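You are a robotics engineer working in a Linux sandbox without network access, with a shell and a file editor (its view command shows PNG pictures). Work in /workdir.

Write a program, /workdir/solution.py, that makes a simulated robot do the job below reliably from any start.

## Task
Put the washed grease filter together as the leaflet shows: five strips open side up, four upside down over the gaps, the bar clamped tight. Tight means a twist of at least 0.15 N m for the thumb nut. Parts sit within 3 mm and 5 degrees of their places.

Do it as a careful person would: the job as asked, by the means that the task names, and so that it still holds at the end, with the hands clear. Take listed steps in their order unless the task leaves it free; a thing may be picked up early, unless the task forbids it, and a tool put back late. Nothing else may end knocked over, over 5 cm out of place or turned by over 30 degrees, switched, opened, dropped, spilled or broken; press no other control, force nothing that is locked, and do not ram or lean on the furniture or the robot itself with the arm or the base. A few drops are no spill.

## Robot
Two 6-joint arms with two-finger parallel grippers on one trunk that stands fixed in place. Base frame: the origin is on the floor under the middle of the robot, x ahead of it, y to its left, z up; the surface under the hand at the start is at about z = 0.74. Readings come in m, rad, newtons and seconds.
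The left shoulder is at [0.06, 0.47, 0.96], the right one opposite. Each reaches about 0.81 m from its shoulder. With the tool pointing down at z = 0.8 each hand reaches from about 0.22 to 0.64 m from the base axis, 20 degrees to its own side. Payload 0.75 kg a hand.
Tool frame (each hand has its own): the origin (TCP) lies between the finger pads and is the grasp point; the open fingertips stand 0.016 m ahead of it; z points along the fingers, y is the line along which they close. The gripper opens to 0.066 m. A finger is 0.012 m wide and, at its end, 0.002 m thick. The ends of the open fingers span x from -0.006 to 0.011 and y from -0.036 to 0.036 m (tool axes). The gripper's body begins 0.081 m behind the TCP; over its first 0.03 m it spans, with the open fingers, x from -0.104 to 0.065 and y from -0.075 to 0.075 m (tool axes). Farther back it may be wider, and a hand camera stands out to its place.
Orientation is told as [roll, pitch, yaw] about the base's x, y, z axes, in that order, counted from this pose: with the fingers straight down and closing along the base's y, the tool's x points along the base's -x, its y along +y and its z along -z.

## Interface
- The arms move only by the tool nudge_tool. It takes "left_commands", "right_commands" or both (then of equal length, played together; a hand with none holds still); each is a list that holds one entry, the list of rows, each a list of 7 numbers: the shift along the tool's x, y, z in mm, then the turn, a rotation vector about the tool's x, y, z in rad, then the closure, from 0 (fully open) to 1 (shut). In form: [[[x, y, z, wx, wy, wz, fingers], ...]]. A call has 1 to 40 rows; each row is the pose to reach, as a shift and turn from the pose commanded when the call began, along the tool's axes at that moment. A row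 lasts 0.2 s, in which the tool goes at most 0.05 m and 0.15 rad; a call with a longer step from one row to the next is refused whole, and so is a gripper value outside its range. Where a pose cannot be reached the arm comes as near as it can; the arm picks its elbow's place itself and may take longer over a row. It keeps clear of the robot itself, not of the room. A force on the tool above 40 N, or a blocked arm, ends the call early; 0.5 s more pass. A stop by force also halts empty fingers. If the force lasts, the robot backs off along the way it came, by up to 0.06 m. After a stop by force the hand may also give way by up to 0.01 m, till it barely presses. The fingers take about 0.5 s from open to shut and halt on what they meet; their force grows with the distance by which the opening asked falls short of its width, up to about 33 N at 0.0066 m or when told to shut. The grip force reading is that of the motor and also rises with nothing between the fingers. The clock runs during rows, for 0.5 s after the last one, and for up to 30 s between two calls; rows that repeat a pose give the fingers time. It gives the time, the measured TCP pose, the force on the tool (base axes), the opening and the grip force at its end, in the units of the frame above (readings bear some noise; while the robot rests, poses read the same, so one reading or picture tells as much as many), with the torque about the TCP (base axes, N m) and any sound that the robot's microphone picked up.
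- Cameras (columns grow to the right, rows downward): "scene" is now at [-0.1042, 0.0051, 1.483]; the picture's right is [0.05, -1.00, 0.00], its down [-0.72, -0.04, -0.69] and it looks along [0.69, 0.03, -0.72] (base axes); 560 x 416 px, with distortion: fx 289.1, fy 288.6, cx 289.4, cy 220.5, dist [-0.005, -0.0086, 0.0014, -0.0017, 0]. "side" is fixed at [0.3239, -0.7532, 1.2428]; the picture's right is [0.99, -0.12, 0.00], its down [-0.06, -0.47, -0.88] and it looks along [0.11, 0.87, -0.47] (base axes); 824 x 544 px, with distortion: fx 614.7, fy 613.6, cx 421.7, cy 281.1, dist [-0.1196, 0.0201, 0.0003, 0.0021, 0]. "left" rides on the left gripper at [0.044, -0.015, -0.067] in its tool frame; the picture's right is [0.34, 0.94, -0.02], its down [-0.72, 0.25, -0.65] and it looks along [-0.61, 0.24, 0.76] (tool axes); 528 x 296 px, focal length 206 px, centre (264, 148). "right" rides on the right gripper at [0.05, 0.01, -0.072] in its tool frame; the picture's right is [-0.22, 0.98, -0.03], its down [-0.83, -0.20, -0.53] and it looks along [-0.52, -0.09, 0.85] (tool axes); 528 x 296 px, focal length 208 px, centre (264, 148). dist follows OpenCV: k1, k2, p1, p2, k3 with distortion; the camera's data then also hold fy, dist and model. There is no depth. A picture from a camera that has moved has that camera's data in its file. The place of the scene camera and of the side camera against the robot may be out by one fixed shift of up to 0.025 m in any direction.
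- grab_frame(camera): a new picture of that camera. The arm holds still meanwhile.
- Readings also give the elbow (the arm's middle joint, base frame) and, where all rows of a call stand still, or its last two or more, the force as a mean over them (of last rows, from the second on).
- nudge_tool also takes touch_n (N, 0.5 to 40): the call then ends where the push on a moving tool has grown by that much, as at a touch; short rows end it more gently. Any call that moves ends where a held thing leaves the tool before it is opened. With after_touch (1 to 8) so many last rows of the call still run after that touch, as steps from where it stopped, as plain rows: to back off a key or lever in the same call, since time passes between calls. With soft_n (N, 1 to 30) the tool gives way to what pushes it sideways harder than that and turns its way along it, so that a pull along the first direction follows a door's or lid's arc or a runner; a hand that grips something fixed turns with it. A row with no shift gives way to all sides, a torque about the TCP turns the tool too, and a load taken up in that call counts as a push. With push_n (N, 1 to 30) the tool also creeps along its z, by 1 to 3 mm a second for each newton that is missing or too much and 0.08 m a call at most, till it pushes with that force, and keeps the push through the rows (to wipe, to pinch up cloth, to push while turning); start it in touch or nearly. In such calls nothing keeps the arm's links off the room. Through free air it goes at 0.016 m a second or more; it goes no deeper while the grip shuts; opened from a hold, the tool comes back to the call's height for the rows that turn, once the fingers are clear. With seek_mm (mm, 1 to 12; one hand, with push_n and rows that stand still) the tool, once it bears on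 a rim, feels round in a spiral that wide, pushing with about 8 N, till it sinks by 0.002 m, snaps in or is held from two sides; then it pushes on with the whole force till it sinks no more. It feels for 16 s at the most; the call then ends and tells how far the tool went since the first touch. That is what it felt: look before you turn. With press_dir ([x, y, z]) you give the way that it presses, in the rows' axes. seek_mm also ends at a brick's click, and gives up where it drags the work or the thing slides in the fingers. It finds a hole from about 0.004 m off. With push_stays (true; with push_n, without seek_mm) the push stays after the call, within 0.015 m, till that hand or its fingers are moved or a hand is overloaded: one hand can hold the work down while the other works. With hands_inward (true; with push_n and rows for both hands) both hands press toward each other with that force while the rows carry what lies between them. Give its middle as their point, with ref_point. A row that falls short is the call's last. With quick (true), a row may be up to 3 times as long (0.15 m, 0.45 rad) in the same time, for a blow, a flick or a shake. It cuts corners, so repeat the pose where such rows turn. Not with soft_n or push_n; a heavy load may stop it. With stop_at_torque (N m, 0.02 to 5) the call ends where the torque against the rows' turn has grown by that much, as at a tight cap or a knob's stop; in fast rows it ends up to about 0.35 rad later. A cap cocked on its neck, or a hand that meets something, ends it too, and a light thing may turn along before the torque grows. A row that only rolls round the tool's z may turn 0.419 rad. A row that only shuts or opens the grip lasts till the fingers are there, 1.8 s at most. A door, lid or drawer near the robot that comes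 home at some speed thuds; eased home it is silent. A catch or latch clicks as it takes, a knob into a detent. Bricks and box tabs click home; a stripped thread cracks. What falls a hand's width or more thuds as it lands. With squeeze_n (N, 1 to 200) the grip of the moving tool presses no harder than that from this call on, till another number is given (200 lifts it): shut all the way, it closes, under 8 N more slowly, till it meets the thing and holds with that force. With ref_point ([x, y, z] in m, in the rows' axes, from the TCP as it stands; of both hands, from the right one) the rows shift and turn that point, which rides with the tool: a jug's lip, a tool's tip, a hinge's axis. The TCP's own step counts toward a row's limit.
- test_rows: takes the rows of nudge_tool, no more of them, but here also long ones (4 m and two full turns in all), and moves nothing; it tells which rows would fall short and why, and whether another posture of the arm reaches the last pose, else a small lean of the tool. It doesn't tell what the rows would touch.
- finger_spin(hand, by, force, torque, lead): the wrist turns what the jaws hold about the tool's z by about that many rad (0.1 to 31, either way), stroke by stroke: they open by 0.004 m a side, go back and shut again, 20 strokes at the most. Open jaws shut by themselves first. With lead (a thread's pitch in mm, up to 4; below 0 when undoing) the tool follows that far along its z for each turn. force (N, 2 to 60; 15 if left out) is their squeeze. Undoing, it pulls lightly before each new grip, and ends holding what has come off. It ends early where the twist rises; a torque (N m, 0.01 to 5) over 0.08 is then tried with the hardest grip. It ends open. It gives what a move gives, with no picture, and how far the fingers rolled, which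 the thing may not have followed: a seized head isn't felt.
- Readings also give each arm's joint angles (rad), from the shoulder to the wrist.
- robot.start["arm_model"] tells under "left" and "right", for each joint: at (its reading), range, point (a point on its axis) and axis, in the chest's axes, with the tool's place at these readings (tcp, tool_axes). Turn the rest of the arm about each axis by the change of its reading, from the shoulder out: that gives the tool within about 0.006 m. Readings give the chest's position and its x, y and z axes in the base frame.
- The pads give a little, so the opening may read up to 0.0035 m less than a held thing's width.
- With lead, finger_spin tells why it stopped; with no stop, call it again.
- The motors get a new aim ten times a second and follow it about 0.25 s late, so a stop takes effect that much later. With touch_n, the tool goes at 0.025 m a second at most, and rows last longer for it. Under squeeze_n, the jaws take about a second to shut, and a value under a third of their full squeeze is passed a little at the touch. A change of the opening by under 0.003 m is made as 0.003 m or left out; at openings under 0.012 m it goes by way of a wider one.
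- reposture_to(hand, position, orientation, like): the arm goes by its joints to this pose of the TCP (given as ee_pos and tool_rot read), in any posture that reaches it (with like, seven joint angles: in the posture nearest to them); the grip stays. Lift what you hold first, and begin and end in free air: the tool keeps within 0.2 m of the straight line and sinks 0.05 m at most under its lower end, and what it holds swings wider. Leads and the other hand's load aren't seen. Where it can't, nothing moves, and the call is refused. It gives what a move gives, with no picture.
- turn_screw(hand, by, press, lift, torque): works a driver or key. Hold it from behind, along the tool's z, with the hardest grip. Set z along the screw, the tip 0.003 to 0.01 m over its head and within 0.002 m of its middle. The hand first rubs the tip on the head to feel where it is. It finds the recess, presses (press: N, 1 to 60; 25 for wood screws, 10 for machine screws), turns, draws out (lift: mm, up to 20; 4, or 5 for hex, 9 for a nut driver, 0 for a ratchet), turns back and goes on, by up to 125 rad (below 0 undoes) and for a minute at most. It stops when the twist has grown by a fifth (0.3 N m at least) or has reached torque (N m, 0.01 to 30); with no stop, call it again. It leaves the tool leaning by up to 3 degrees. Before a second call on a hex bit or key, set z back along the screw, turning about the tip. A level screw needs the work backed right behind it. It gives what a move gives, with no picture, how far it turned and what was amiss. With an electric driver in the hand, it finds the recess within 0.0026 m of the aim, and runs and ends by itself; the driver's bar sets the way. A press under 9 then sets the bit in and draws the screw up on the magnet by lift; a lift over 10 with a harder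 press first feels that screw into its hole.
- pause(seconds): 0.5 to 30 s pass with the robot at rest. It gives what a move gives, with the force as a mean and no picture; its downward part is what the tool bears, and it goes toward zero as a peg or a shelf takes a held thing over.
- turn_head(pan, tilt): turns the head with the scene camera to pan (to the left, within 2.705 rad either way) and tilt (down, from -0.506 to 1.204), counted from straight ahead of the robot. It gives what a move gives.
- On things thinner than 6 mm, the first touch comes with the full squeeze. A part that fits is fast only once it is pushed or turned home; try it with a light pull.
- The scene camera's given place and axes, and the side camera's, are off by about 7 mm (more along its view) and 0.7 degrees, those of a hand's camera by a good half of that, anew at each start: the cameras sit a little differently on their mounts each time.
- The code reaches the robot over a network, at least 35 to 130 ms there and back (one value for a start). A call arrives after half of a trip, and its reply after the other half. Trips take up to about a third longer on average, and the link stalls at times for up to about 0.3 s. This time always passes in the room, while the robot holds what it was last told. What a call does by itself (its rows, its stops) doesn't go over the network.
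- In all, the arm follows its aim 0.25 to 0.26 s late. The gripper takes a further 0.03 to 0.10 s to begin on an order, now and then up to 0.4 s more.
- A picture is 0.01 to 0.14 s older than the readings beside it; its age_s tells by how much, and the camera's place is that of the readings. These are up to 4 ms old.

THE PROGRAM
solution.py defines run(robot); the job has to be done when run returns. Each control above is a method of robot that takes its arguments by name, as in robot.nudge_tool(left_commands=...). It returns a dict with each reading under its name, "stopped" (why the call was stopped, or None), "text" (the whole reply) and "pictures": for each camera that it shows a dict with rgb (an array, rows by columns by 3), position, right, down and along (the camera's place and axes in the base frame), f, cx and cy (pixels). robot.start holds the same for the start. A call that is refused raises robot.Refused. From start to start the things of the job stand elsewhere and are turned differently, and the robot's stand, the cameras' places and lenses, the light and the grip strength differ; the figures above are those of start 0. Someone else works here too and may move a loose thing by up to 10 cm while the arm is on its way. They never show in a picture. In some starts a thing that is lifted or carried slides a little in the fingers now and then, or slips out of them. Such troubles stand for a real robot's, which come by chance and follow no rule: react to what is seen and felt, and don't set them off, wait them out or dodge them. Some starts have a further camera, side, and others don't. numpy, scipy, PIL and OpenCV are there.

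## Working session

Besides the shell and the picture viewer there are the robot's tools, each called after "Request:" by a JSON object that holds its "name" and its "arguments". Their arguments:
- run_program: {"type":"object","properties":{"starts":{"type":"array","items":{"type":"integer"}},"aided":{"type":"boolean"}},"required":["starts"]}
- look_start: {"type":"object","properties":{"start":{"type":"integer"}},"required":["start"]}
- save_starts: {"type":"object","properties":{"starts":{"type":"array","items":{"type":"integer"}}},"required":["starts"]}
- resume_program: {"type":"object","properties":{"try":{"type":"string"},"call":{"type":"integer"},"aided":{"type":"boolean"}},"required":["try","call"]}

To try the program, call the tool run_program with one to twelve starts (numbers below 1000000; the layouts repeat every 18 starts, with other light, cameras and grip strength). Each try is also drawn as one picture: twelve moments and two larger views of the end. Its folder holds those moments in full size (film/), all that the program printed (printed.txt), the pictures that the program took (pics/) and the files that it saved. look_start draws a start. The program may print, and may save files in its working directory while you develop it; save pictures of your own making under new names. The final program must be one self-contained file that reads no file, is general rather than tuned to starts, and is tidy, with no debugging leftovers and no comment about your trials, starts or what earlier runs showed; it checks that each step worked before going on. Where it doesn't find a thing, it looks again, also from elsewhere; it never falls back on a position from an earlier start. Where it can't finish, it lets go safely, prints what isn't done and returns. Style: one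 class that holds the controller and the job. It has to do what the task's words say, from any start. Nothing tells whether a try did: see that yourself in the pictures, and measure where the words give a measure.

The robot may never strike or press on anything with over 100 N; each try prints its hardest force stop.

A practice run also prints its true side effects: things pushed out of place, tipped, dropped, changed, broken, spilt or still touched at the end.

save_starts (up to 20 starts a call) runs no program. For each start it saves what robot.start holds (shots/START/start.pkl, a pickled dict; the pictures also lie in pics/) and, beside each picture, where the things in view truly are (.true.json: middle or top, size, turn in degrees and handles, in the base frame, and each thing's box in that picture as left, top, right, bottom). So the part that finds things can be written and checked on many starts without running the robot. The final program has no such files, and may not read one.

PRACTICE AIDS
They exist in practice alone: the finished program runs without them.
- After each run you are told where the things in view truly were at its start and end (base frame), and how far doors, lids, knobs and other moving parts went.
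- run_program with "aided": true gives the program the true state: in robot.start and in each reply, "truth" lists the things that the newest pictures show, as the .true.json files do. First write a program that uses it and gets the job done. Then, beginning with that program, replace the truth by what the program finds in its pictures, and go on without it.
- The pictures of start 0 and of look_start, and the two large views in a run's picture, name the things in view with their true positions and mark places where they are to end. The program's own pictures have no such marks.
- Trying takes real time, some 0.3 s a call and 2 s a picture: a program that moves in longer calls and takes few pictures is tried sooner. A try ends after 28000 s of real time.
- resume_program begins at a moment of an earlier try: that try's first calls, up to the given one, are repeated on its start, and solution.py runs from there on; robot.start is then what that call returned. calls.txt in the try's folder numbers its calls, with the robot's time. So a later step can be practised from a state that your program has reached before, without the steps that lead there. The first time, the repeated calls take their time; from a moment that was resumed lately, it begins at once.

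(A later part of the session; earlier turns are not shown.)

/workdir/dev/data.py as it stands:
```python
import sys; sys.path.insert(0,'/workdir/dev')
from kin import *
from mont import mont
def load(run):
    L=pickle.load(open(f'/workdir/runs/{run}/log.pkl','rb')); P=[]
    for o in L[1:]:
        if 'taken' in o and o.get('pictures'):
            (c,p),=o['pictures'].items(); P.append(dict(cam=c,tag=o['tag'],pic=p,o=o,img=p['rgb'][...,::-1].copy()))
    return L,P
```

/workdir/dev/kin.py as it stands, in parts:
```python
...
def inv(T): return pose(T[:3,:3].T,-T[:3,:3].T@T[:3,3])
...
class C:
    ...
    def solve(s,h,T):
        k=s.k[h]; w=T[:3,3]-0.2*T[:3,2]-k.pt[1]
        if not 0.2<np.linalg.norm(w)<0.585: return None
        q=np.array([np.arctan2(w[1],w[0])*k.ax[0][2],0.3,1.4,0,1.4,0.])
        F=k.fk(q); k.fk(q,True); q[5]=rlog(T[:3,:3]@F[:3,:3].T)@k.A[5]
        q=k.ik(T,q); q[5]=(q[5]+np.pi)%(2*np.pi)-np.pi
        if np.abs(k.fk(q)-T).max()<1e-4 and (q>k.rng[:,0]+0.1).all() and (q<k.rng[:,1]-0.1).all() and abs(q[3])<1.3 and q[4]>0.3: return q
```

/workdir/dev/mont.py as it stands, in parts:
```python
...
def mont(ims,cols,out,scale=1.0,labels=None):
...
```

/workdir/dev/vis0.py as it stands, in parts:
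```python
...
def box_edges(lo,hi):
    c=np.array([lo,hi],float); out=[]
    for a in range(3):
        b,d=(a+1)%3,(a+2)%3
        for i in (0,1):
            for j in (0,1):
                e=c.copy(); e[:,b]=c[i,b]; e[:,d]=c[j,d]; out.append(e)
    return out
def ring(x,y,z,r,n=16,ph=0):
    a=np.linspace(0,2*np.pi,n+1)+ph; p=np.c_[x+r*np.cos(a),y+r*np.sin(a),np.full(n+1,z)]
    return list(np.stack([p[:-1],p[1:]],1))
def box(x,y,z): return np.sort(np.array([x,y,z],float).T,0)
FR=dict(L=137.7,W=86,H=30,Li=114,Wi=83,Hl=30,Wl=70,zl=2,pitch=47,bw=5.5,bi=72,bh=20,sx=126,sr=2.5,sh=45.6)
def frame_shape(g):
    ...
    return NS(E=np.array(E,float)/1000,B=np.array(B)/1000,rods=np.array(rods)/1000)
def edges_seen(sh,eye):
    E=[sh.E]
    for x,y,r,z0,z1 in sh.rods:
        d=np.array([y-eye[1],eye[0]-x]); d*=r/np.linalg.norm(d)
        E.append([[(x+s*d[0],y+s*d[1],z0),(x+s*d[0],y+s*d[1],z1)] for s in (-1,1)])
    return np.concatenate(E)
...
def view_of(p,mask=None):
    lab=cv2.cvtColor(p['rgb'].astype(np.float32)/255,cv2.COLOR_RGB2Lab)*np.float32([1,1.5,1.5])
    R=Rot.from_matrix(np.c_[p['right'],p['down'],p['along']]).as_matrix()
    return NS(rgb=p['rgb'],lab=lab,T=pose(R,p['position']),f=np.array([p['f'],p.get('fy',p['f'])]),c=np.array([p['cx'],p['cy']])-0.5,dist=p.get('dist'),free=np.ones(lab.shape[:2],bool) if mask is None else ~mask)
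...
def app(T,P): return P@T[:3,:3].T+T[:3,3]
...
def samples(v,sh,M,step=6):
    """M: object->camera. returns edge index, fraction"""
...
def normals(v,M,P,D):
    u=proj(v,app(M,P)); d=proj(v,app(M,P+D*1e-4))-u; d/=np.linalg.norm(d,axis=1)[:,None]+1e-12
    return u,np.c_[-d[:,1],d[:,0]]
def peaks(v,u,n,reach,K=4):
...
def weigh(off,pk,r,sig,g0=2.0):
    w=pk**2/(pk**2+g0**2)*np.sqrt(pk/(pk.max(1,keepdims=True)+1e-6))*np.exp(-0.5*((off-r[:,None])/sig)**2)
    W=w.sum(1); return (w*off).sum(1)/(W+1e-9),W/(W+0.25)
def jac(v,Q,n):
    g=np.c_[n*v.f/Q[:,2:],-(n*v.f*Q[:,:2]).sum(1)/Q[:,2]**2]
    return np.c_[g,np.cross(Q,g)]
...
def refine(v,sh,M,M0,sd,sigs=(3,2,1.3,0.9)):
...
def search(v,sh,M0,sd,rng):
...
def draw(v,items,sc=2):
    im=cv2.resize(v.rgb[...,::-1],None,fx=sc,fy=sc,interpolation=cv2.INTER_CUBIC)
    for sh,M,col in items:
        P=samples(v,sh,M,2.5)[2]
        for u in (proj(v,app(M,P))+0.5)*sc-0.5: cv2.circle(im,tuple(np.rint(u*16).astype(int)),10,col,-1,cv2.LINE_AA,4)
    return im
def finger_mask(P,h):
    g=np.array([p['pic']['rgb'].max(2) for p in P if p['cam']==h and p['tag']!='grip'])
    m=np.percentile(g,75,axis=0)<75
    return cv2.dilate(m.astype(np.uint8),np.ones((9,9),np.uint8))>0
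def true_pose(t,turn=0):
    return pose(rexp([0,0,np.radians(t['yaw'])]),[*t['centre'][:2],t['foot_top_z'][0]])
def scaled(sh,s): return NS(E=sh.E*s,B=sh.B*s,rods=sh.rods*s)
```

View /workdir/v/a.png

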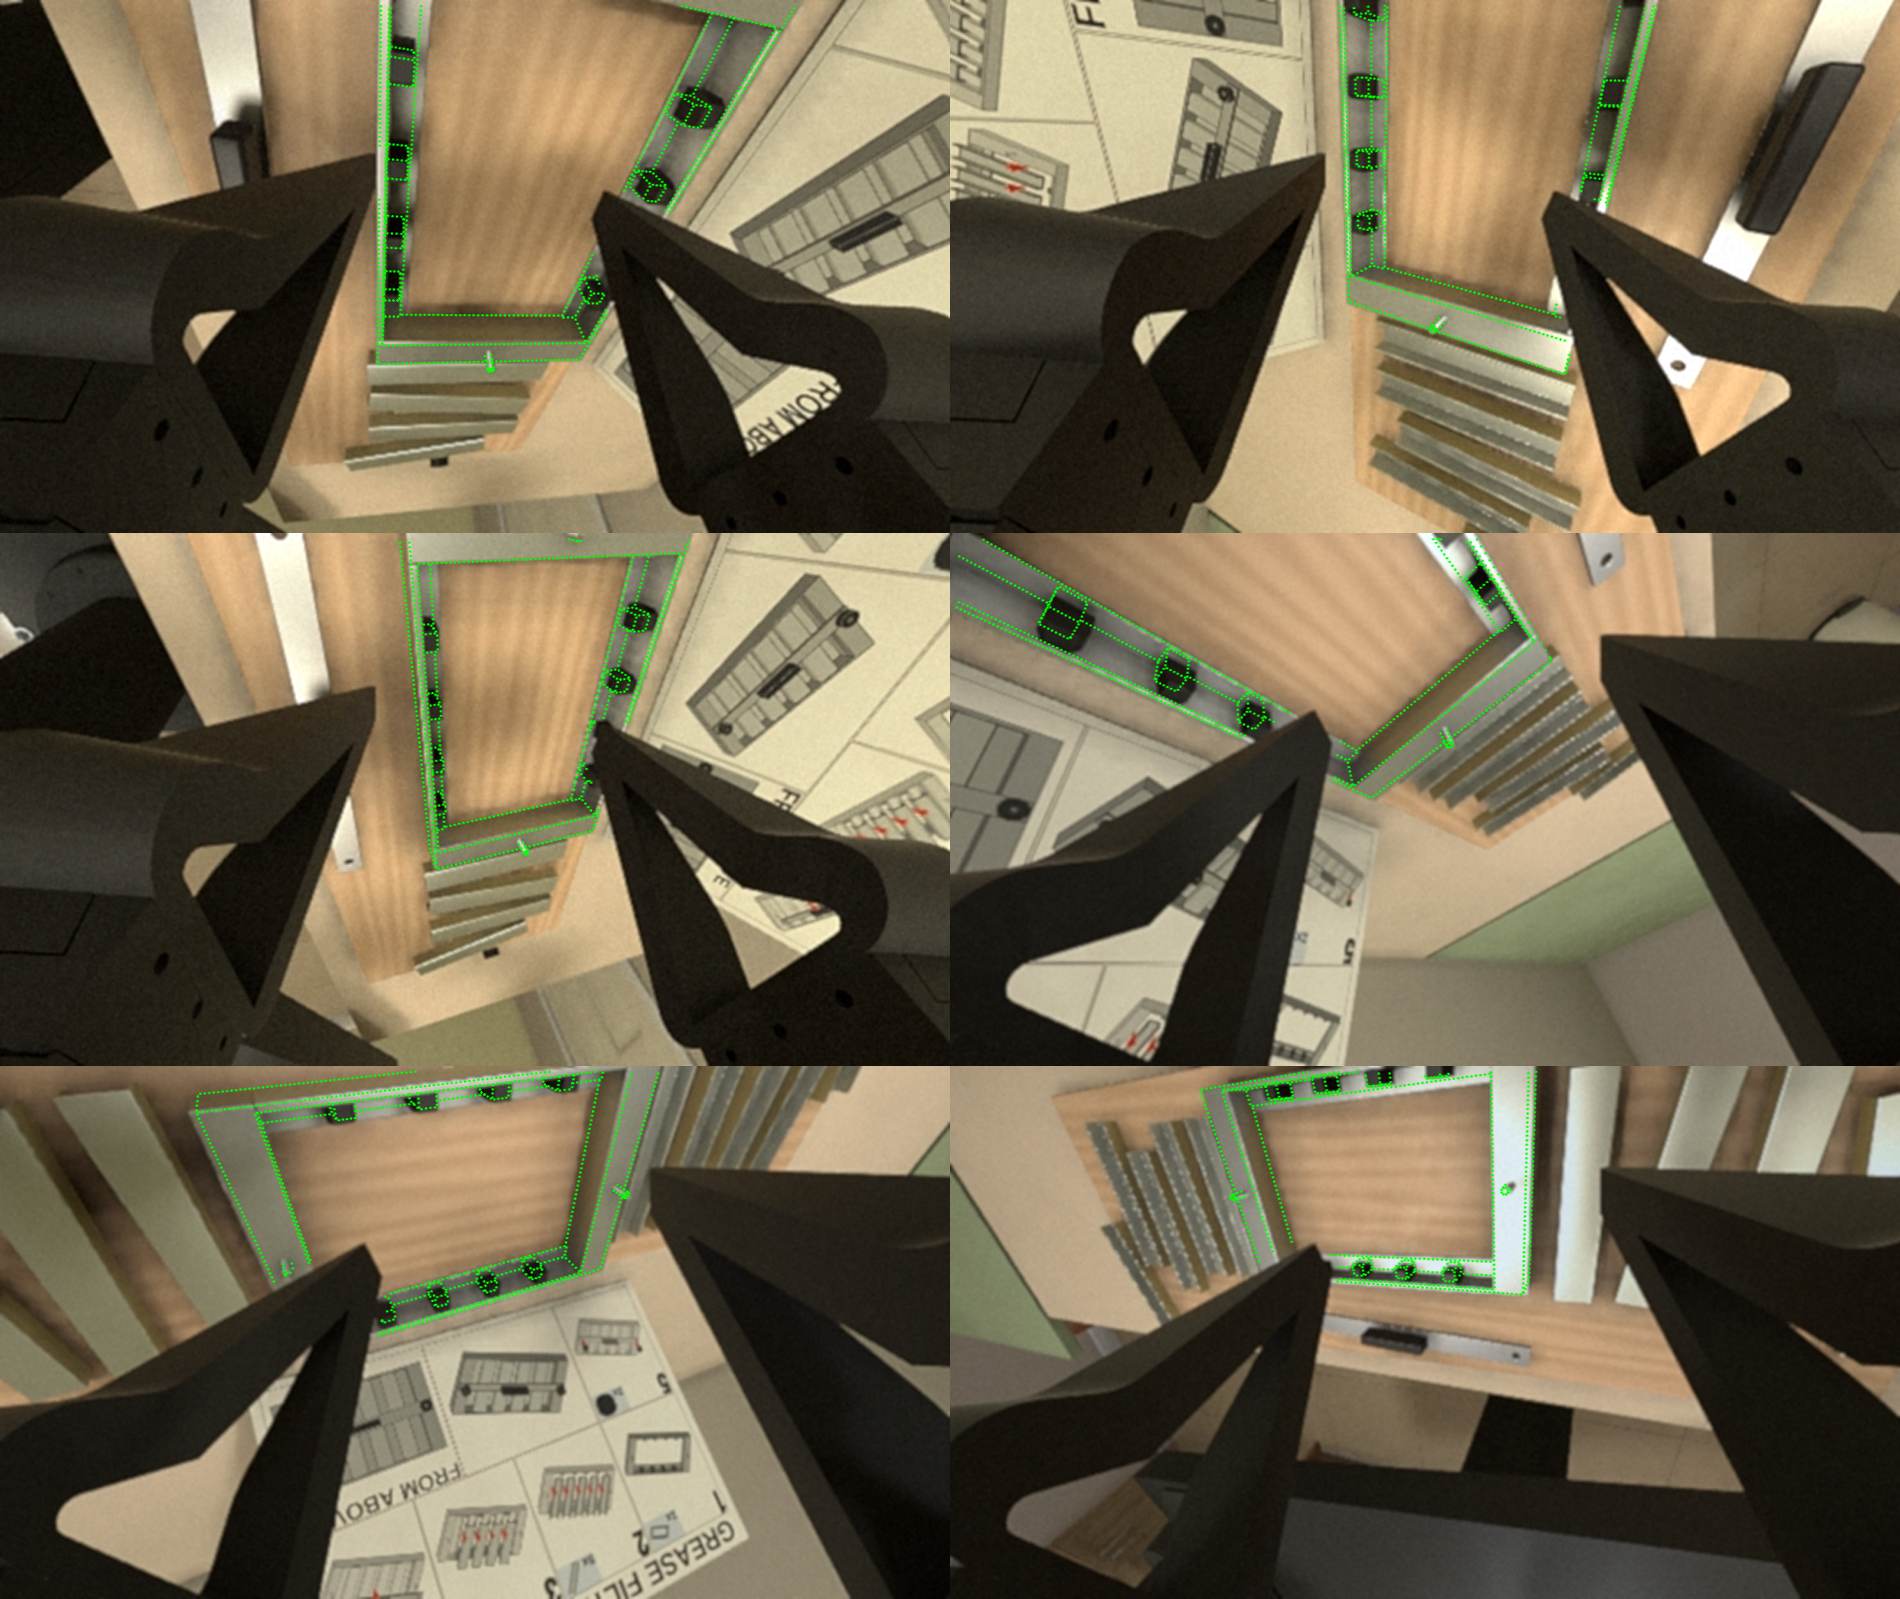

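```bash
cd /workdir; cat >> dev/vis0.py <<'EOF'
def ba(make,g,free,V,sd,sigs=(2.5,2,2,1.5,1.5,1.2,1,1,0.8,0.8)):
    """V: list of NS(v,M,M0,s)"""
    g=dict(g)
    for sig in sigs:
        sh0=make(g); shs=[make({**g,k:g[k]+0.01}) for k in free]
        Hs=np.eye(len(free))*0.05; bs=np.zeros(len(free)); sc=[]
        for e in V:
            sh=scaled(sh0,e.s); e.M,e.sc,H=refine(e.v,sh,e.M,e.M0,sd,(sig,)); e.H=H; sc.append(e.sc)
            if H is None: continue
            idx,t,P,D=samples(e.v,sh,e.M); u,n=normals(e.v,e.M,P,D); off,pk=peaks(e.v,u,n,np.ceil(2.5*sig+1))
            y,w=weigh(off,pk,np.zeros(len(P)),sig); J=jac(e.v,app(e.M,P),n); eye=inv(e.M)[:3,3]; G=[]
            for s2 in shs:
                E=edges_seen(scaled(s2,e.s),eye); dP=(E[idx,0]+(E[idx,1]-E[idx,0])*t[:,None]-P)*100
                G.append(((dP@e.M[:3,:3].T)*J[:,:3]).sum(1))
            G=np.array(G).T; A=np.linalg.inv((J.T*w)@J+np.diag(sd**-2.)); B=(G.T*w)@J
            Hs+=(G.T*w)@G-B@A@B.T; bs+=(G.T*w)@y-B@A@((J.T*w)@y)
        d=np.linalg.solve(Hs,bs)
        for k,x in zip(free,d): g[k]+=1.3*x
        print(sig,round(np.mean(sc),3),' '.join(f'{k}={g[k]:.2f}' for k in free))
    return g
EOF
cat > dev/f2.py <<'EOF'
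from vis0 import *
V=[]; sd=np.r_[[0.01]*3,[0.05]*3]; FR.update(bw=6.3,bh=22,Wl=68,H=29,Hl=29)
for st in (0,1,2,3,10,13):
    L,P=load(f'005_start{st}'); fr=L[0]['truth'][0]; s=fr['size'][0]/0.2754
    sh=scaled(frame_shape(FR),s); T=true_pose(fr); mk={h:finger_mask(P,h) for h in('left','right')}
    for i,p in enumerate(P):
        if p['tag']!='filter frame': continue
        v=view_of(p['pic'],mk[p['cam']]); M0=inv(v.T)@T
        M,sc,H=search(v,sh,M0,sd,np.random.default_rng(0))
        if sc>0.55: V.append(NS(v=v,M=M,M0=M0,s=s,st=st,i=i))
print(len(V))
free=[k for k in FR if k!='L']
g=ba(frame_shape,FR,free,V,sd)
for st in (0,2,3):
    ba(frame_shape,g,free,[e for e in V if e.st==st],sd,(1,0.8,0.8))
V.sort(key=lambda e:np.linalg.norm(e.M[:3,3])/e.s)
mont([draw(e.v,[(scaled(frame_shape(g),e.s),e.M,(0,255,0))],1.8) for e in V[:4]],2,'/workdir/v/a.png')
EOF
export OMP_NUM_THREADS=1; time python3 dev/f2.py
```

```text
215
2.5 0.807 W=84.47 H=27.50 Li=110.71 Wi=82.30 Hl=27.41 Wl=66.39 zl=1.52 pitch=46.80 bw=6.78 bi=70.80 bh=23.79 sx=124.42 sr=1.55 sh=43.74
2 0.804 W=84.33 H=28.01 Li=110.33 Wi=82.39 Hl=27.48 Wl=65.90 zl=2.26 pitch=46.98 bw=6.82 bi=71.01 bh=25.50 sx=124.29 sr=1.25 sh=43.82
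2 0.807 W=84.22 H=28.38 Li=110.26 Wi=82.56 Hl=27.43 Wl=65.79 zl=2.76 pitch=47.04 bw=6.80 bi=71.17 bh=26.25 sx=124.31 sr=0.94 sh=43.98
1.5 0.785 W=84.00 H=28.19 Li=110.26 Wi=82.50 Hl=27.11 Wl=65.62 zl=2.97 pitch=47.07 bw=6.79 bi=71.35 bh=26.18 sx=124.24 sr=0.85 sh=43.88
1.5 0.786 W=83.69 H=28.20 Li=110.27 Wi=82.53 Hl=27.08 Wl=65.59 zl=3.16 pitch=47.07 bw=6.79 bi=71.40 bh=26.29 sx=124.15 sr=0.77 sh=43.80
1.2 0.767 W=83.23 H=27.96 Li=110.24 Wi=82.44 Hl=26.92 Wl=65.54 zl=3.18 pitch=47.06 bw=6.81 bi=71.45 bh=26.17 sx=124.00 sr=0.78 sh=43.55
1 0.747 W=82.79 H=27.66 Li=110.21 Wi=82.31 Hl=26.76 Wl=65.50 zl=3.08 pitch=47.05 bw=6.82 bi=71.52 bh=25.99 sx=123.82 sr=0.83 sh=43.49
1 0.749 W=82.49 H=27.51 Li=110.21 Wi=82.21 Hl=26.76 Wl=65.51 zl=2.95 pitch=47.05 bw=6.84 bi=71.58 bh=25.82 sx=123.71 sr=0.87 sh=43.65
0.8 0.727 W=82.14 H=27.10 Li=110.16 Wi=82.04 Hl=26.56 Wl=65.47 zl=2.67 pitch=47.04 bw=6.86 bi=71.65 bh=25.45 sx=123.61 sr=0.91 sh=43.96
0.8 0.734 W=81.80 H=26.77 Li=110.15 Wi=81.77 Hl=26.52 Wl=65.33 zl=2.53 pitch=47.06 bw=6.85 bi=71.59 bh=24.70 sx=123.57 sr=0.94 sh=44.31
1 0.746 W=81.89 H=26.63 Li=110.29 Wi=81.85 Hl=26.28 Wl=65.40 zl=2.11 pitch=47.10 bw=6.92 bi=71.64 bh=24.10 sx=123.70 sr=0.84 sh=44.31
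0.8 0.733 W=81.77 H=26.42 Li=110.22 Wi=81.76 Hl=25.94 Wl=65.34 zl=1.95 pitch=47.06 bw=6.99 bi=71.67 bh=23.73 sx=123.65 sr=0.79 sh=44.31
0.8 0.738 W=81.76 H=26.41 Li=110.22 Wi=81.76 Hl=25.89 Wl=65.33 zl=1.96 pitch=47.05 bw=7.04 bi=71.69 bh=23.63 sx=123.67 sr=0.75 sh=44.31
1 0.743 W=81.64 H=26.63 Li=110.18 Wi=81.62 Hl=26.34 Wl=65.32 zl=2.32 pitch=47.12 bw=6.82 bi=71.48 bh=24.08 sx=123.63 sr=0.89 sh=43.74
0.8 0.728 W=81.54 H=26.31 Li=110.13 Wi=81.54 Hl=25.97 Wl=65.23 zl=2.07 pitch=47.14 bw=6.83 bi=71.48 bh=23.67 sx=123.61 sr=0.84 sh=43.59
0.8 0.73 W=81.53 H=26.27 Li=110.13 Wi=81.53 Hl=25.91 Wl=65.22 zl=2.03 pitch=47.16 bw=6.84 bi=71.47 bh=23.59 sx=123.62 sr=0.79 sh=43.44
1 0.751 W=82.12 H=27.58 Li=110.21 Wi=82.09 Hl=27.46 Wl=65.52 zl=2.83 pitch=47.00 bw=6.76 bi=71.73 bh=25.37 sx=123.69 sr=1.00 sh=44.31
0.8 0.733 W=82.06 H=27.40 Li=110.18 Wi=82.04 Hl=27.48 Wl=65.55 zl=2.63 pitch=46.96 bw=6.69 bi=71.78 bh=25.29 sx=123.74 sr=1.04 sh=44.31
0.8 0.735 W=81.99 H=27.37 Li=110.18 Wi=81.98 Hl=27.59 Wl=65.55 zl=2.60 pitch=46.95 bw=6.65 bi=71.80 bh=25.28 sx=123.75 sr=1.06 sh=44.57
real	2m24.962s
user	2m23.481s
sys	0m1.547s
```

View /workdir/v/a.png

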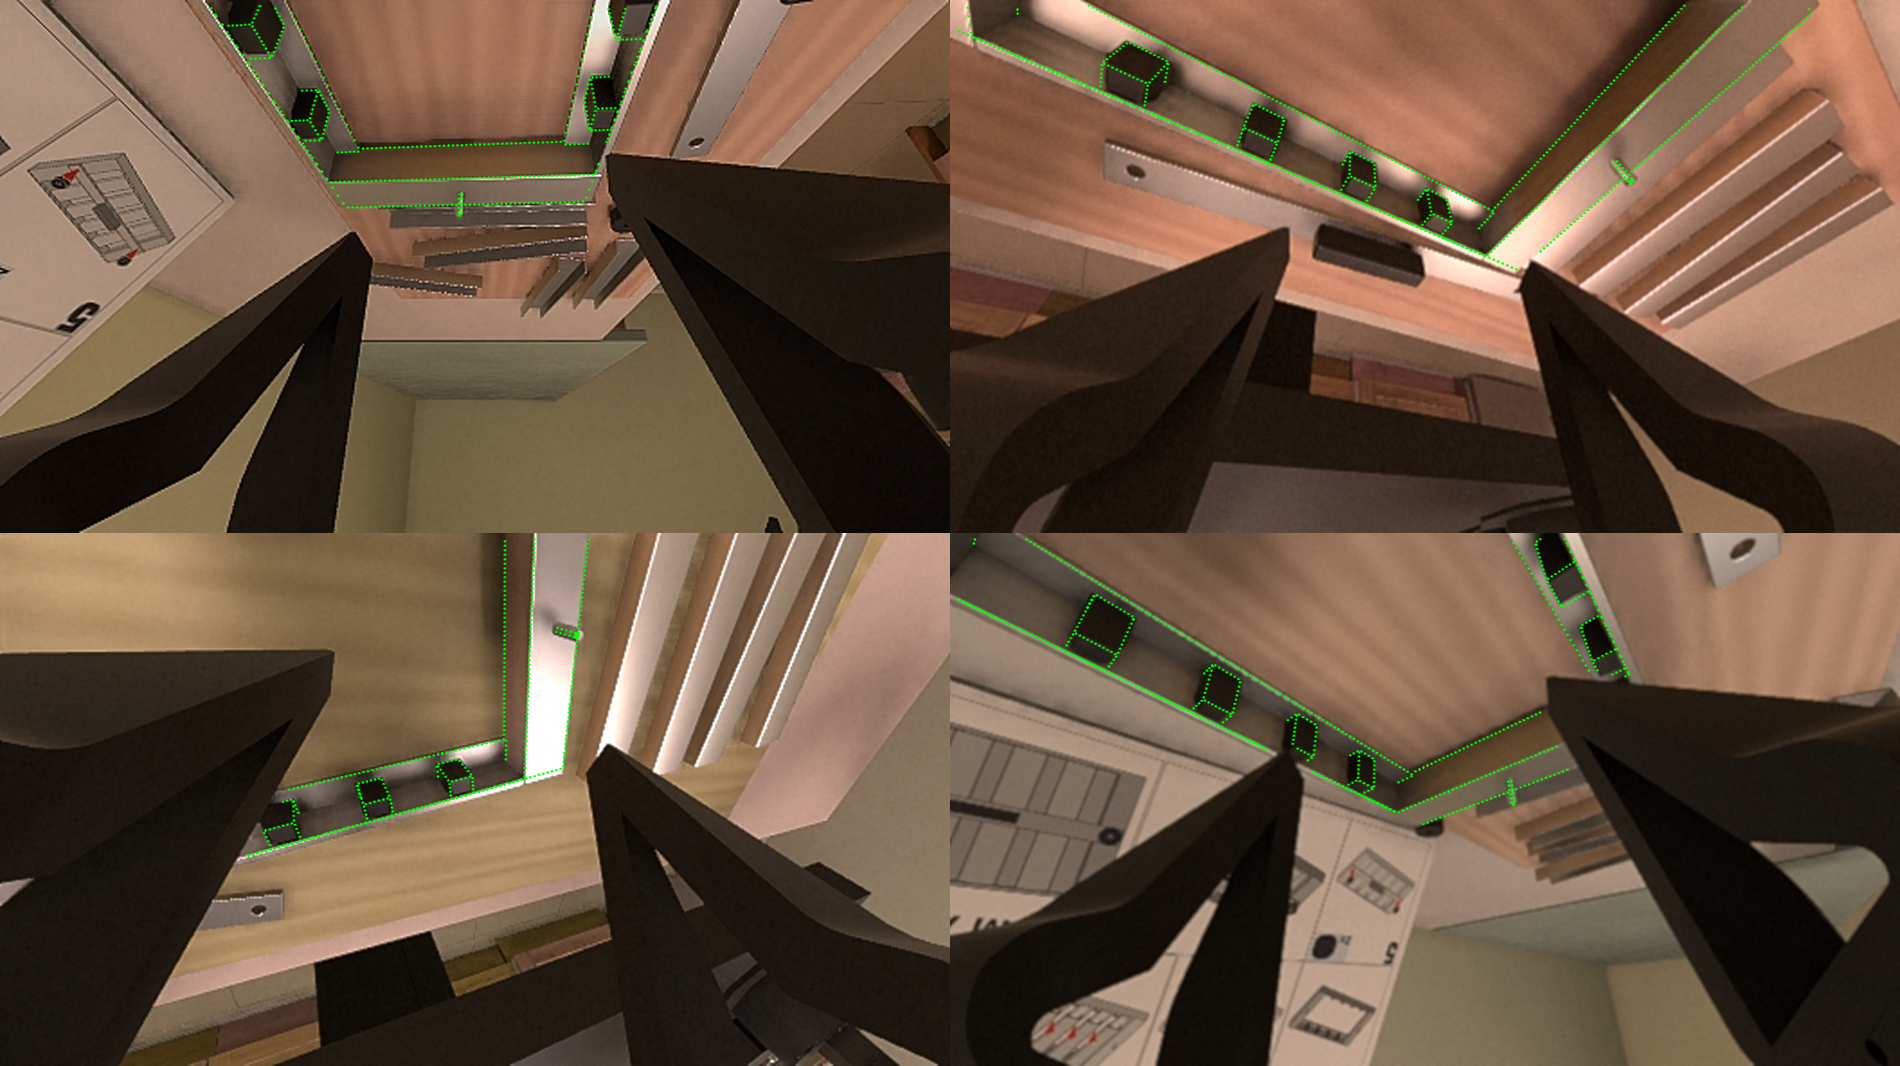

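```bash
cd /workdir; cat > dev/f2.py <<'EOF'
from vis0 import *
V=[]; sd=np.r_[[0.01]*3,[0.05]*3]; FR.update(W=86,H=27,Li=110.2,Wi=82,Hl=27,Wl=65.4,zl=2,pitch=47.06,bw=6.9,bi=71.6,bh=24.5,sx=123.9,sr=2.3)
for st in (0,1,2,3,10,13):
    L,P=load(f'005_start{st}'); fr=L[0]['truth'][0]; s=fr['size'][0]/0.2754
    sh=scaled(frame_shape(FR),s); T=true_pose(fr); mk={h:finger_mask(P,h) for h in('left','right')}
    for i,p in enumerate(P):
        if p['tag']!='filter frame': continue
        v=view_of(p['pic'],mk[p['cam']]); M0=inv(v.T)@T
        M,sc,H=search(v,sh,M0,sd,np.random.default_rng(0))
        if sc>0.55: V.append(NS(v=v,M=M,M0=M0,s=s,st=st,i=i))
print(len(V))
free=[k for k in FR if k not in('L','W','sh')]
V.sort(key=lambda e:np.linalg.norm(e.M[:3,3])/e.s)
g=ba(frame_shape,FR,free,V[:90],sd,(0.7,)*4+(0.5,)*6)
pickle.dump([(e.st,e.i,e.M) for e in V],open('/workdir/dev/fv.pkl','wb'))
ims=[]
for k,(x,y) in ((0,(110,0)),(1,(0,0)),(2,(200,110))):
    e=V[k]
    for it in ([],[(scaled(frame_shape(g),e.s),e.M,(0,255,0))]): ims.append(draw(e.v,it,6)[y*6:y*6+480,x*6:x*6+900])
mont(ims,2,'/workdir/v/a.png')
EOF
export OMP_NUM_THREADS=1; time python3 dev/f2.py
```

```text
216
0.7 0.716 H=26.73 Li=110.17 Wi=81.74 Hl=26.63 Wl=65.27 zl=2.06 pitch=47.07 bw=7.01 bi=71.50 bh=24.54 sx=123.94 sr=2.32
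0.7 0.719 H=26.66 Li=110.16 Wi=81.65 Hl=26.50 Wl=65.24 zl=2.13 pitch=47.08 bw=7.10 bi=71.48 bh=24.62 sx=124.02 sr=2.31
0.7 0.72 H=26.65 Li=110.17 Wi=81.63 Hl=26.48 Wl=65.24 zl=2.17 pitch=47.10 bw=7.16 bi=71.48 bh=24.71 sx=124.09 sr=2.29
0.7 0.72 H=26.65 Li=110.17 Wi=81.62 Hl=26.48 Wl=65.24 zl=2.19 pitch=47.11 bw=7.19 bi=71.48 bh=24.80 sx=124.15 sr=2.25
0.5 0.669 H=26.55 Li=110.15 Wi=81.57 Hl=26.48 Wl=65.21 zl=2.24 pitch=47.12 bw=7.28 bi=71.46 bh=24.85 sx=124.16 sr=2.21
0.5 0.669 H=26.53 Li=110.15 Wi=81.56 Hl=26.49 Wl=65.21 zl=2.26 pitch=47.13 bw=7.32 bi=71.46 bh=24.93 sx=124.22 sr=2.15
0.5 0.669 H=26.52 Li=110.15 Wi=81.55 Hl=26.50 Wl=65.21 zl=2.27 pitch=47.14 bw=7.35 bi=71.47 bh=25.00 sx=124.30 sr=2.08
0.5 0.67 H=26.53 Li=110.15 Wi=81.55 Hl=26.51 Wl=65.20 zl=2.28 pitch=47.14 bw=7.36 bi=71.47 bh=25.09 sx=124.38 sr=2.00
0.5 0.67 H=26.53 Li=110.15 Wi=81.54 Hl=26.53 Wl=65.20 zl=2.30 pitch=47.14 bw=7.37 bi=71.47 bh=25.19 sx=124.46 sr=1.92
0.5 0.67 H=26.54 Li=110.15 Wi=81.54 Hl=26.53 Wl=65.20 zl=2.29 pitch=47.14 bw=7.37 bi=71.47 bh=25.28 sx=124.50 sr=1.87
real	2m16.403s
user	2m14.021s
sys	0m1.761s
```

View /workdir/v/a.png

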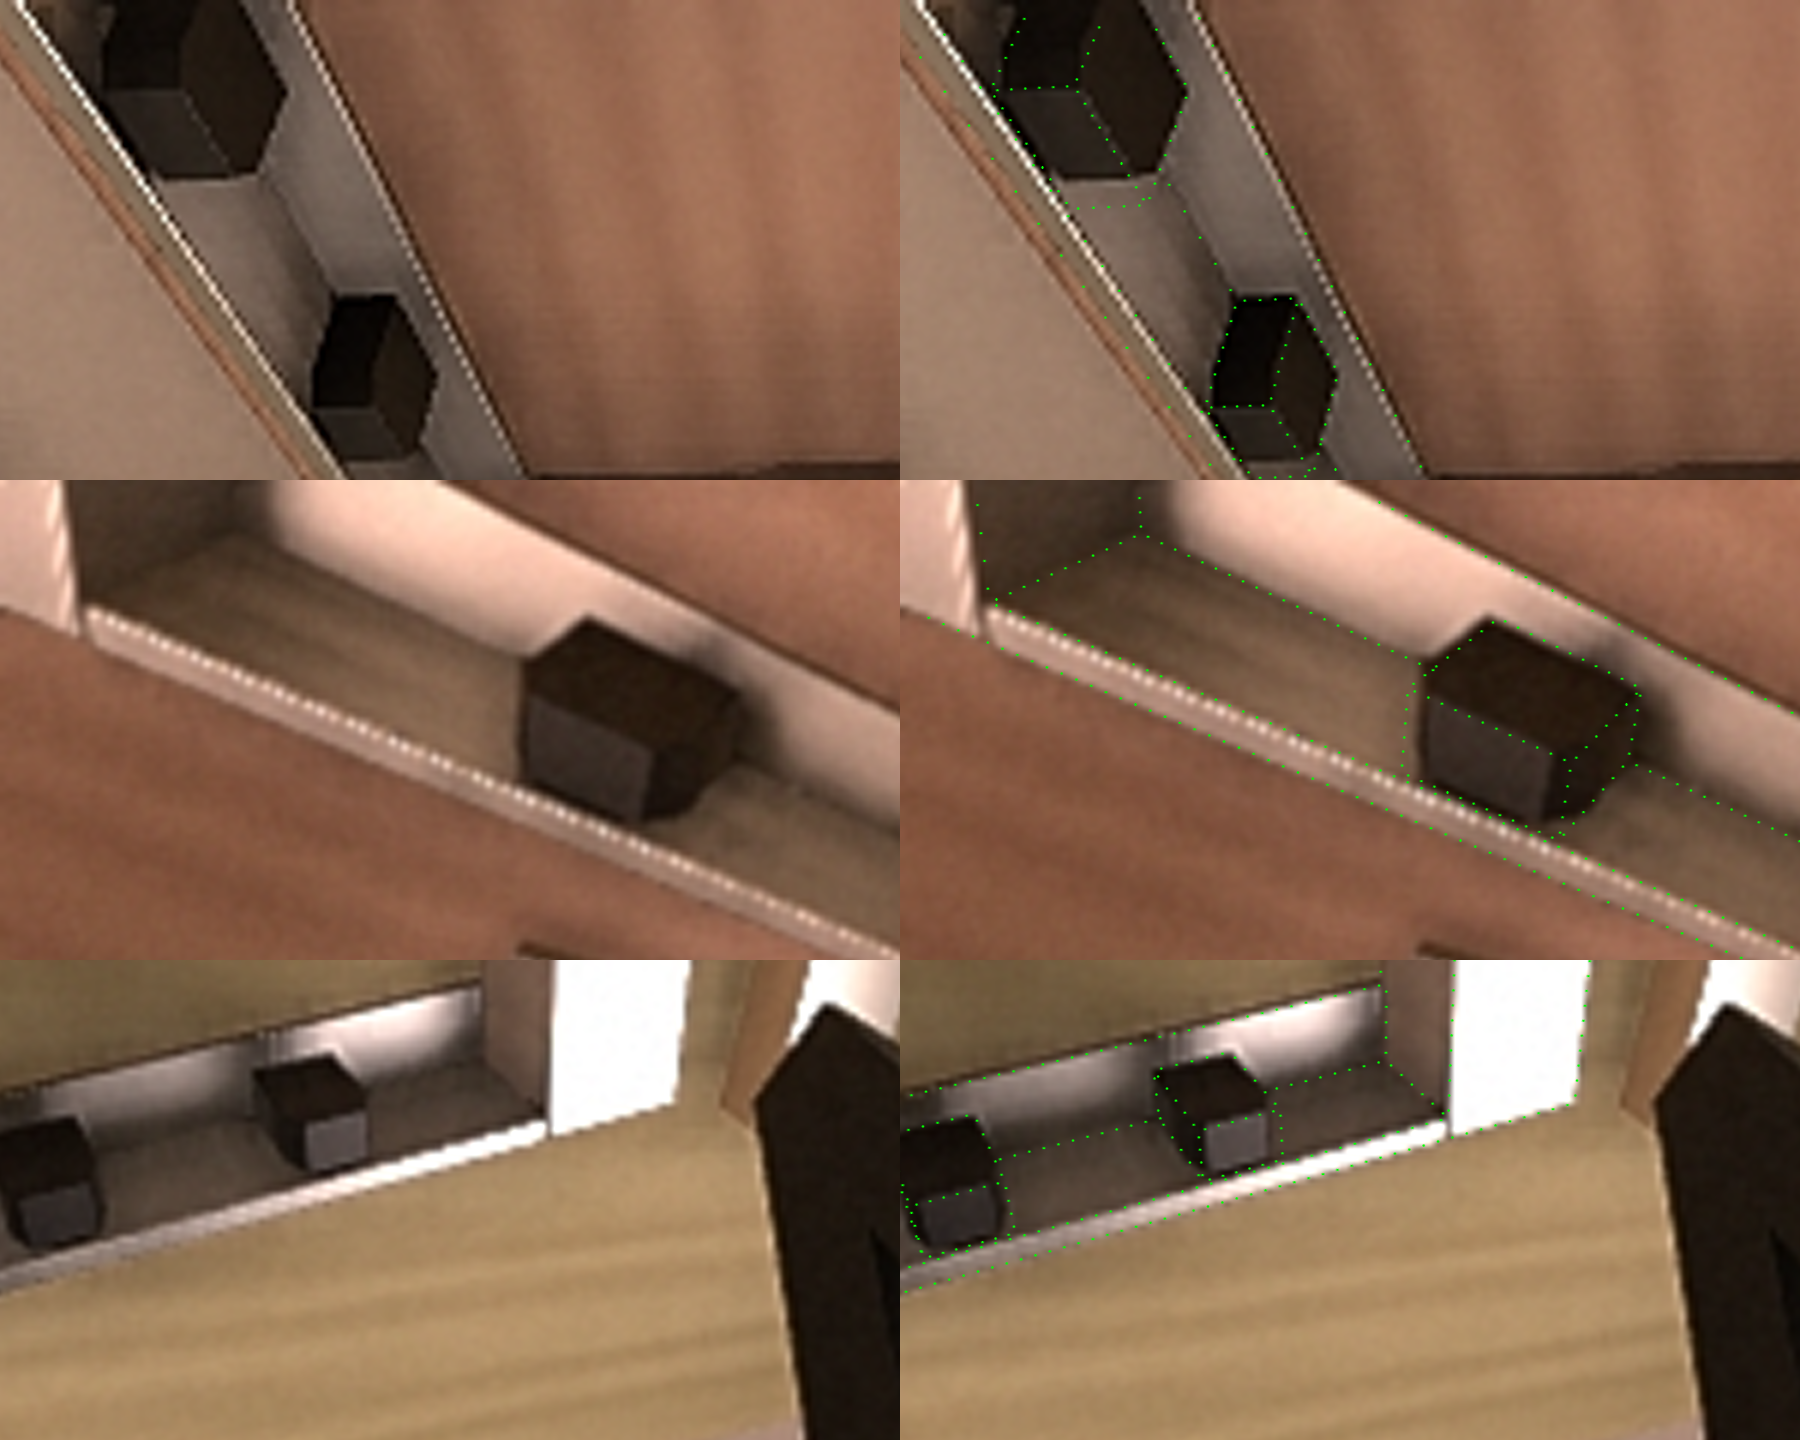

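```bash
cd /workdir; python3 - <<'EOF'
s=open('dev/vis0.py').read()
a=s.index('FR=dict'); b=s.index('def edges_seen')
s=s[:a]+'''FR=dict(L=146.2,W=91.3,Wo=89.3,H=28.2,Li=117,Wi=86.5,Hl=28.2,Wl=69.2,zl=2.4,pitch=50,bw=8,bt=5.5,bm=19,bi=76,bh=26.5,sx=132,sr=2.5,sh=48.4)
def frame_shape(g):
    g=NS(**g); B=[];E=[];rods=[]
    for s in (-1,1):
        B+=[box((s*g.Li,s*g.L),(-g.W,g.W),(0,g.H)),box((-g.Li-5,g.Li+5),(s*g.Wi,s*g.Wo),(0,g.Hl)),box((-g.Li-5,g.Li+5),(s*g.Wl,s*g.Wo),(0,g.zl))]
        E+=[[(s*g.L,-g.W,z),(s*g.L,g.W,z)] for z in (0,g.H)]+[[(-g.Li,s*g.Wo,z),(g.Li,s*g.Wo,z)] for z in (0,g.Hl)]
        E+=[[(s*g.Li,-g.Wi,g.H),(s*g.Li,g.Wi,g.H)],[(s*g.Li,-g.Wl,0),(s*g.Li,g.Wl,0)],[(-g.Li,s*g.Wi,g.Hl),(g.Li,s*g.Wi,g.Hl)],[(-g.Li,s*g.Wl,g.zl),(g.Li,s*g.Wl,g.zl)],[(-g.Li,s*g.Wi,g.zl),(g.Li,s*g.Wi,g.zl)]]
        for t in (-1,1):
            E+=[[(s*g.L,t*g.W,0),(s*g.L,t*g.W,g.H)],[(s*g.Li,t*g.Wi,g.zl),(s*g.Li,t*g.Wi,g.H)],[(s*g.Li,t*g.Wi,g.zl),(s*g.Li,t*g.Wl,g.zl)]]+[[(s*g.Li,t*g.W,z),(s*g.L,t*g.W,z)] for z in (0,g.H)]
        for k in (-1.5,-.5,.5,1.5):
            x=k*g.pitch
            B+=[box((x-g.bw,x+g.bw),(s*g.bi,s*g.Wo),(0,g.bm)),box((x-g.bt,x+g.bt),(s*g.bi,s*g.Wo),(0,g.bh))]
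            o=[(x-g.bw,g.zl),(x-g.bw,g.bm),(x-g.bt,g.bh),(x+g.bt,g.bh),(x+g.bw,g.bm),(x+g.bw,g.zl)]
            for i in range(6):
                (a,b),(c,d)=o[i-1],o[i]
                E+=[[(a,s*y,b),(c,s*y,d)] for y in (g.bi,g.Wi)]
                if i not in(1,4): E.append([(c,s*g.bi,d),(c,s*g.Wi,d)])
        rods.append((s*g.sx,0,g.sr,g.H,g.sh)); E+=ring(s*g.sx,0,g.sh,g.sr,8)
    return NS(E=np.array(E,float)/1000,B=np.array(B)/1000,rods=np.array(rods)/1000)
ST=dict(L=85,W=16,H=17,t=1.0)
def strip_shape(g):
    g=NS(**g); h=g.H/2; w=g.W-g.t/2; z=-h+g.t/2
    B=[box((-g.W,g.W),(-g.L,g.L),(-h,-h+g.t))]; E=[]
    for s in (-1,1):
        B.append(box((s*g.W,s*(g.W-g.t)),(-g.L,g.L),(-h,h)))
        E+=[[(s*x,-g.L,zz),(s*x,g.L,zz)] for x,zz in ((w,h),(g.W,-h),(g.W-g.t,-h+g.t))]
        E+=[[(-w,s*g.L,z),(w,s*g.L,z)]]+[[(x,s*g.L,z),(x,s*g.L,h)] for x in (-w,w)]
    return NS(E=np.array(E,float)/1000,B=np.array(B)/1000,rods=np.zeros((0,5)))
BAR=dict(L=145.5,W=11.75,t=3,hl=35,hw=7,H=27.5,sx=132,r=4.2)
def bar_shape(g):
    g=NS(**g); B=[box((-g.L,g.L),(-g.W,g.W),(0,g.t)),box((-g.hl,g.hl),(-g.hw,g.hw),(g.t,g.H))]
    E=box_edges(*B[0])+box_edges(*B[1])+ring(g.sx,0,g.t,g.r,8)+ring(-g.sx,0,g.t,g.r,8)
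    return NS(E=np.array(E,float)/1000,B=np.array(B)/1000,rods=np.zeros((0,5)))
'''+s[b:]
open('dev/vis0.py','w').write(s)
EOF
cat > dev/f3.py <<'EOF'
from vis0 import *
fv=pickle.load(open('/workdir/dev/fv.pkl','rb')); V=[];sd=np.r_[[0.01]*3,[0.05]*3]
for st in (0,1,2,3,10,13):
    L,P=load(f'005_start{st}'); fr=L[0]['truth'][0]; s=fr['size'][0]/0.2924
    T=true_pose(fr); mk={h:finger_mask(P,h) for h in('left','right')}
    for a,i,M in fv:
        if a==st:
            v=view_of(P[i]['pic'],mk[P[i]['cam']]); V.append(NS(v=v,M=M,M0=inv(v.T)@T,s=s,st=st,i=i))
V.sort(key=lambda e:np.linalg.norm(e.M[:3,3])/e.s)
free=[k for k in FR if k not in('pitch','sr')]
g=ba(frame_shape,FR,free,V[:90],sd,(0.7,)*2+(0.5,)*8)
for e in V: e.M,e.sc,e.H=refine(e.v,scaled(frame_shape(g),e.s),e.M,e.M0,sd,(1.3,0.9,0.7,0.6))
pickle.dump([(e.st,e.i,e.M,e.sc,e.H) for e in V],open('/workdir/dev/fv2.pkl','wb'))
ims=[]
for st in (0,3,13):
    L,P=load(f'005_start{st}')
    ims+=[p['img'][:190,90:440] for p in P if p['tag']=='clamp bar'][:2]+[p['img'][:190,90:440] for p in P if p['tag']=='thumb nut'][:1]
mont(ims,3,'/workdir/v/a.png',1.8)
EOF
export OMP_NUM_THREADS=1; time python3 dev/f3.py | tail -4
```

```text
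0.5 0.688 L=146.11 W=91.16 Wo=91.18 H=28.11 Li=116.85 Wi=86.50 Hl=27.93 Wl=69.14 zl=2.38 bw=8.04 bt=5.89 bm=21.00 bi=75.86 bh=25.95 sx=131.69 sh=47.63
0.5 0.689 L=146.10 W=91.16 Wo=91.18 H=28.11 Li=116.84 Wi=86.47 Hl=27.98 Wl=69.14 zl=2.38 bw=8.05 bt=5.89 bm=21.04 bi=75.86 bh=25.92 sx=131.62 sh=47.64
0.5 0.689 L=146.10 W=91.16 Wo=91.18 H=28.11 Li=116.84 Wi=86.45 Hl=28.00 Wl=69.14 zl=2.38 bw=8.05 bt=5.88 bm=21.05 bi=75.86 bh=25.90 sx=131.55 sh=47.65
0.5 0.689 L=146.09 W=91.15 Wo=91.18 H=28.11 Li=116.84 Wi=86.44 Hl=28.02 Wl=69.13 zl=2.38 bw=8.05 bt=5.88 bm=21.06 bi=75.86 bh=25.88 sx=131.50 sh=47.65
real	0m12.890s
user	0m12.482s
sys	0m0.519s
```

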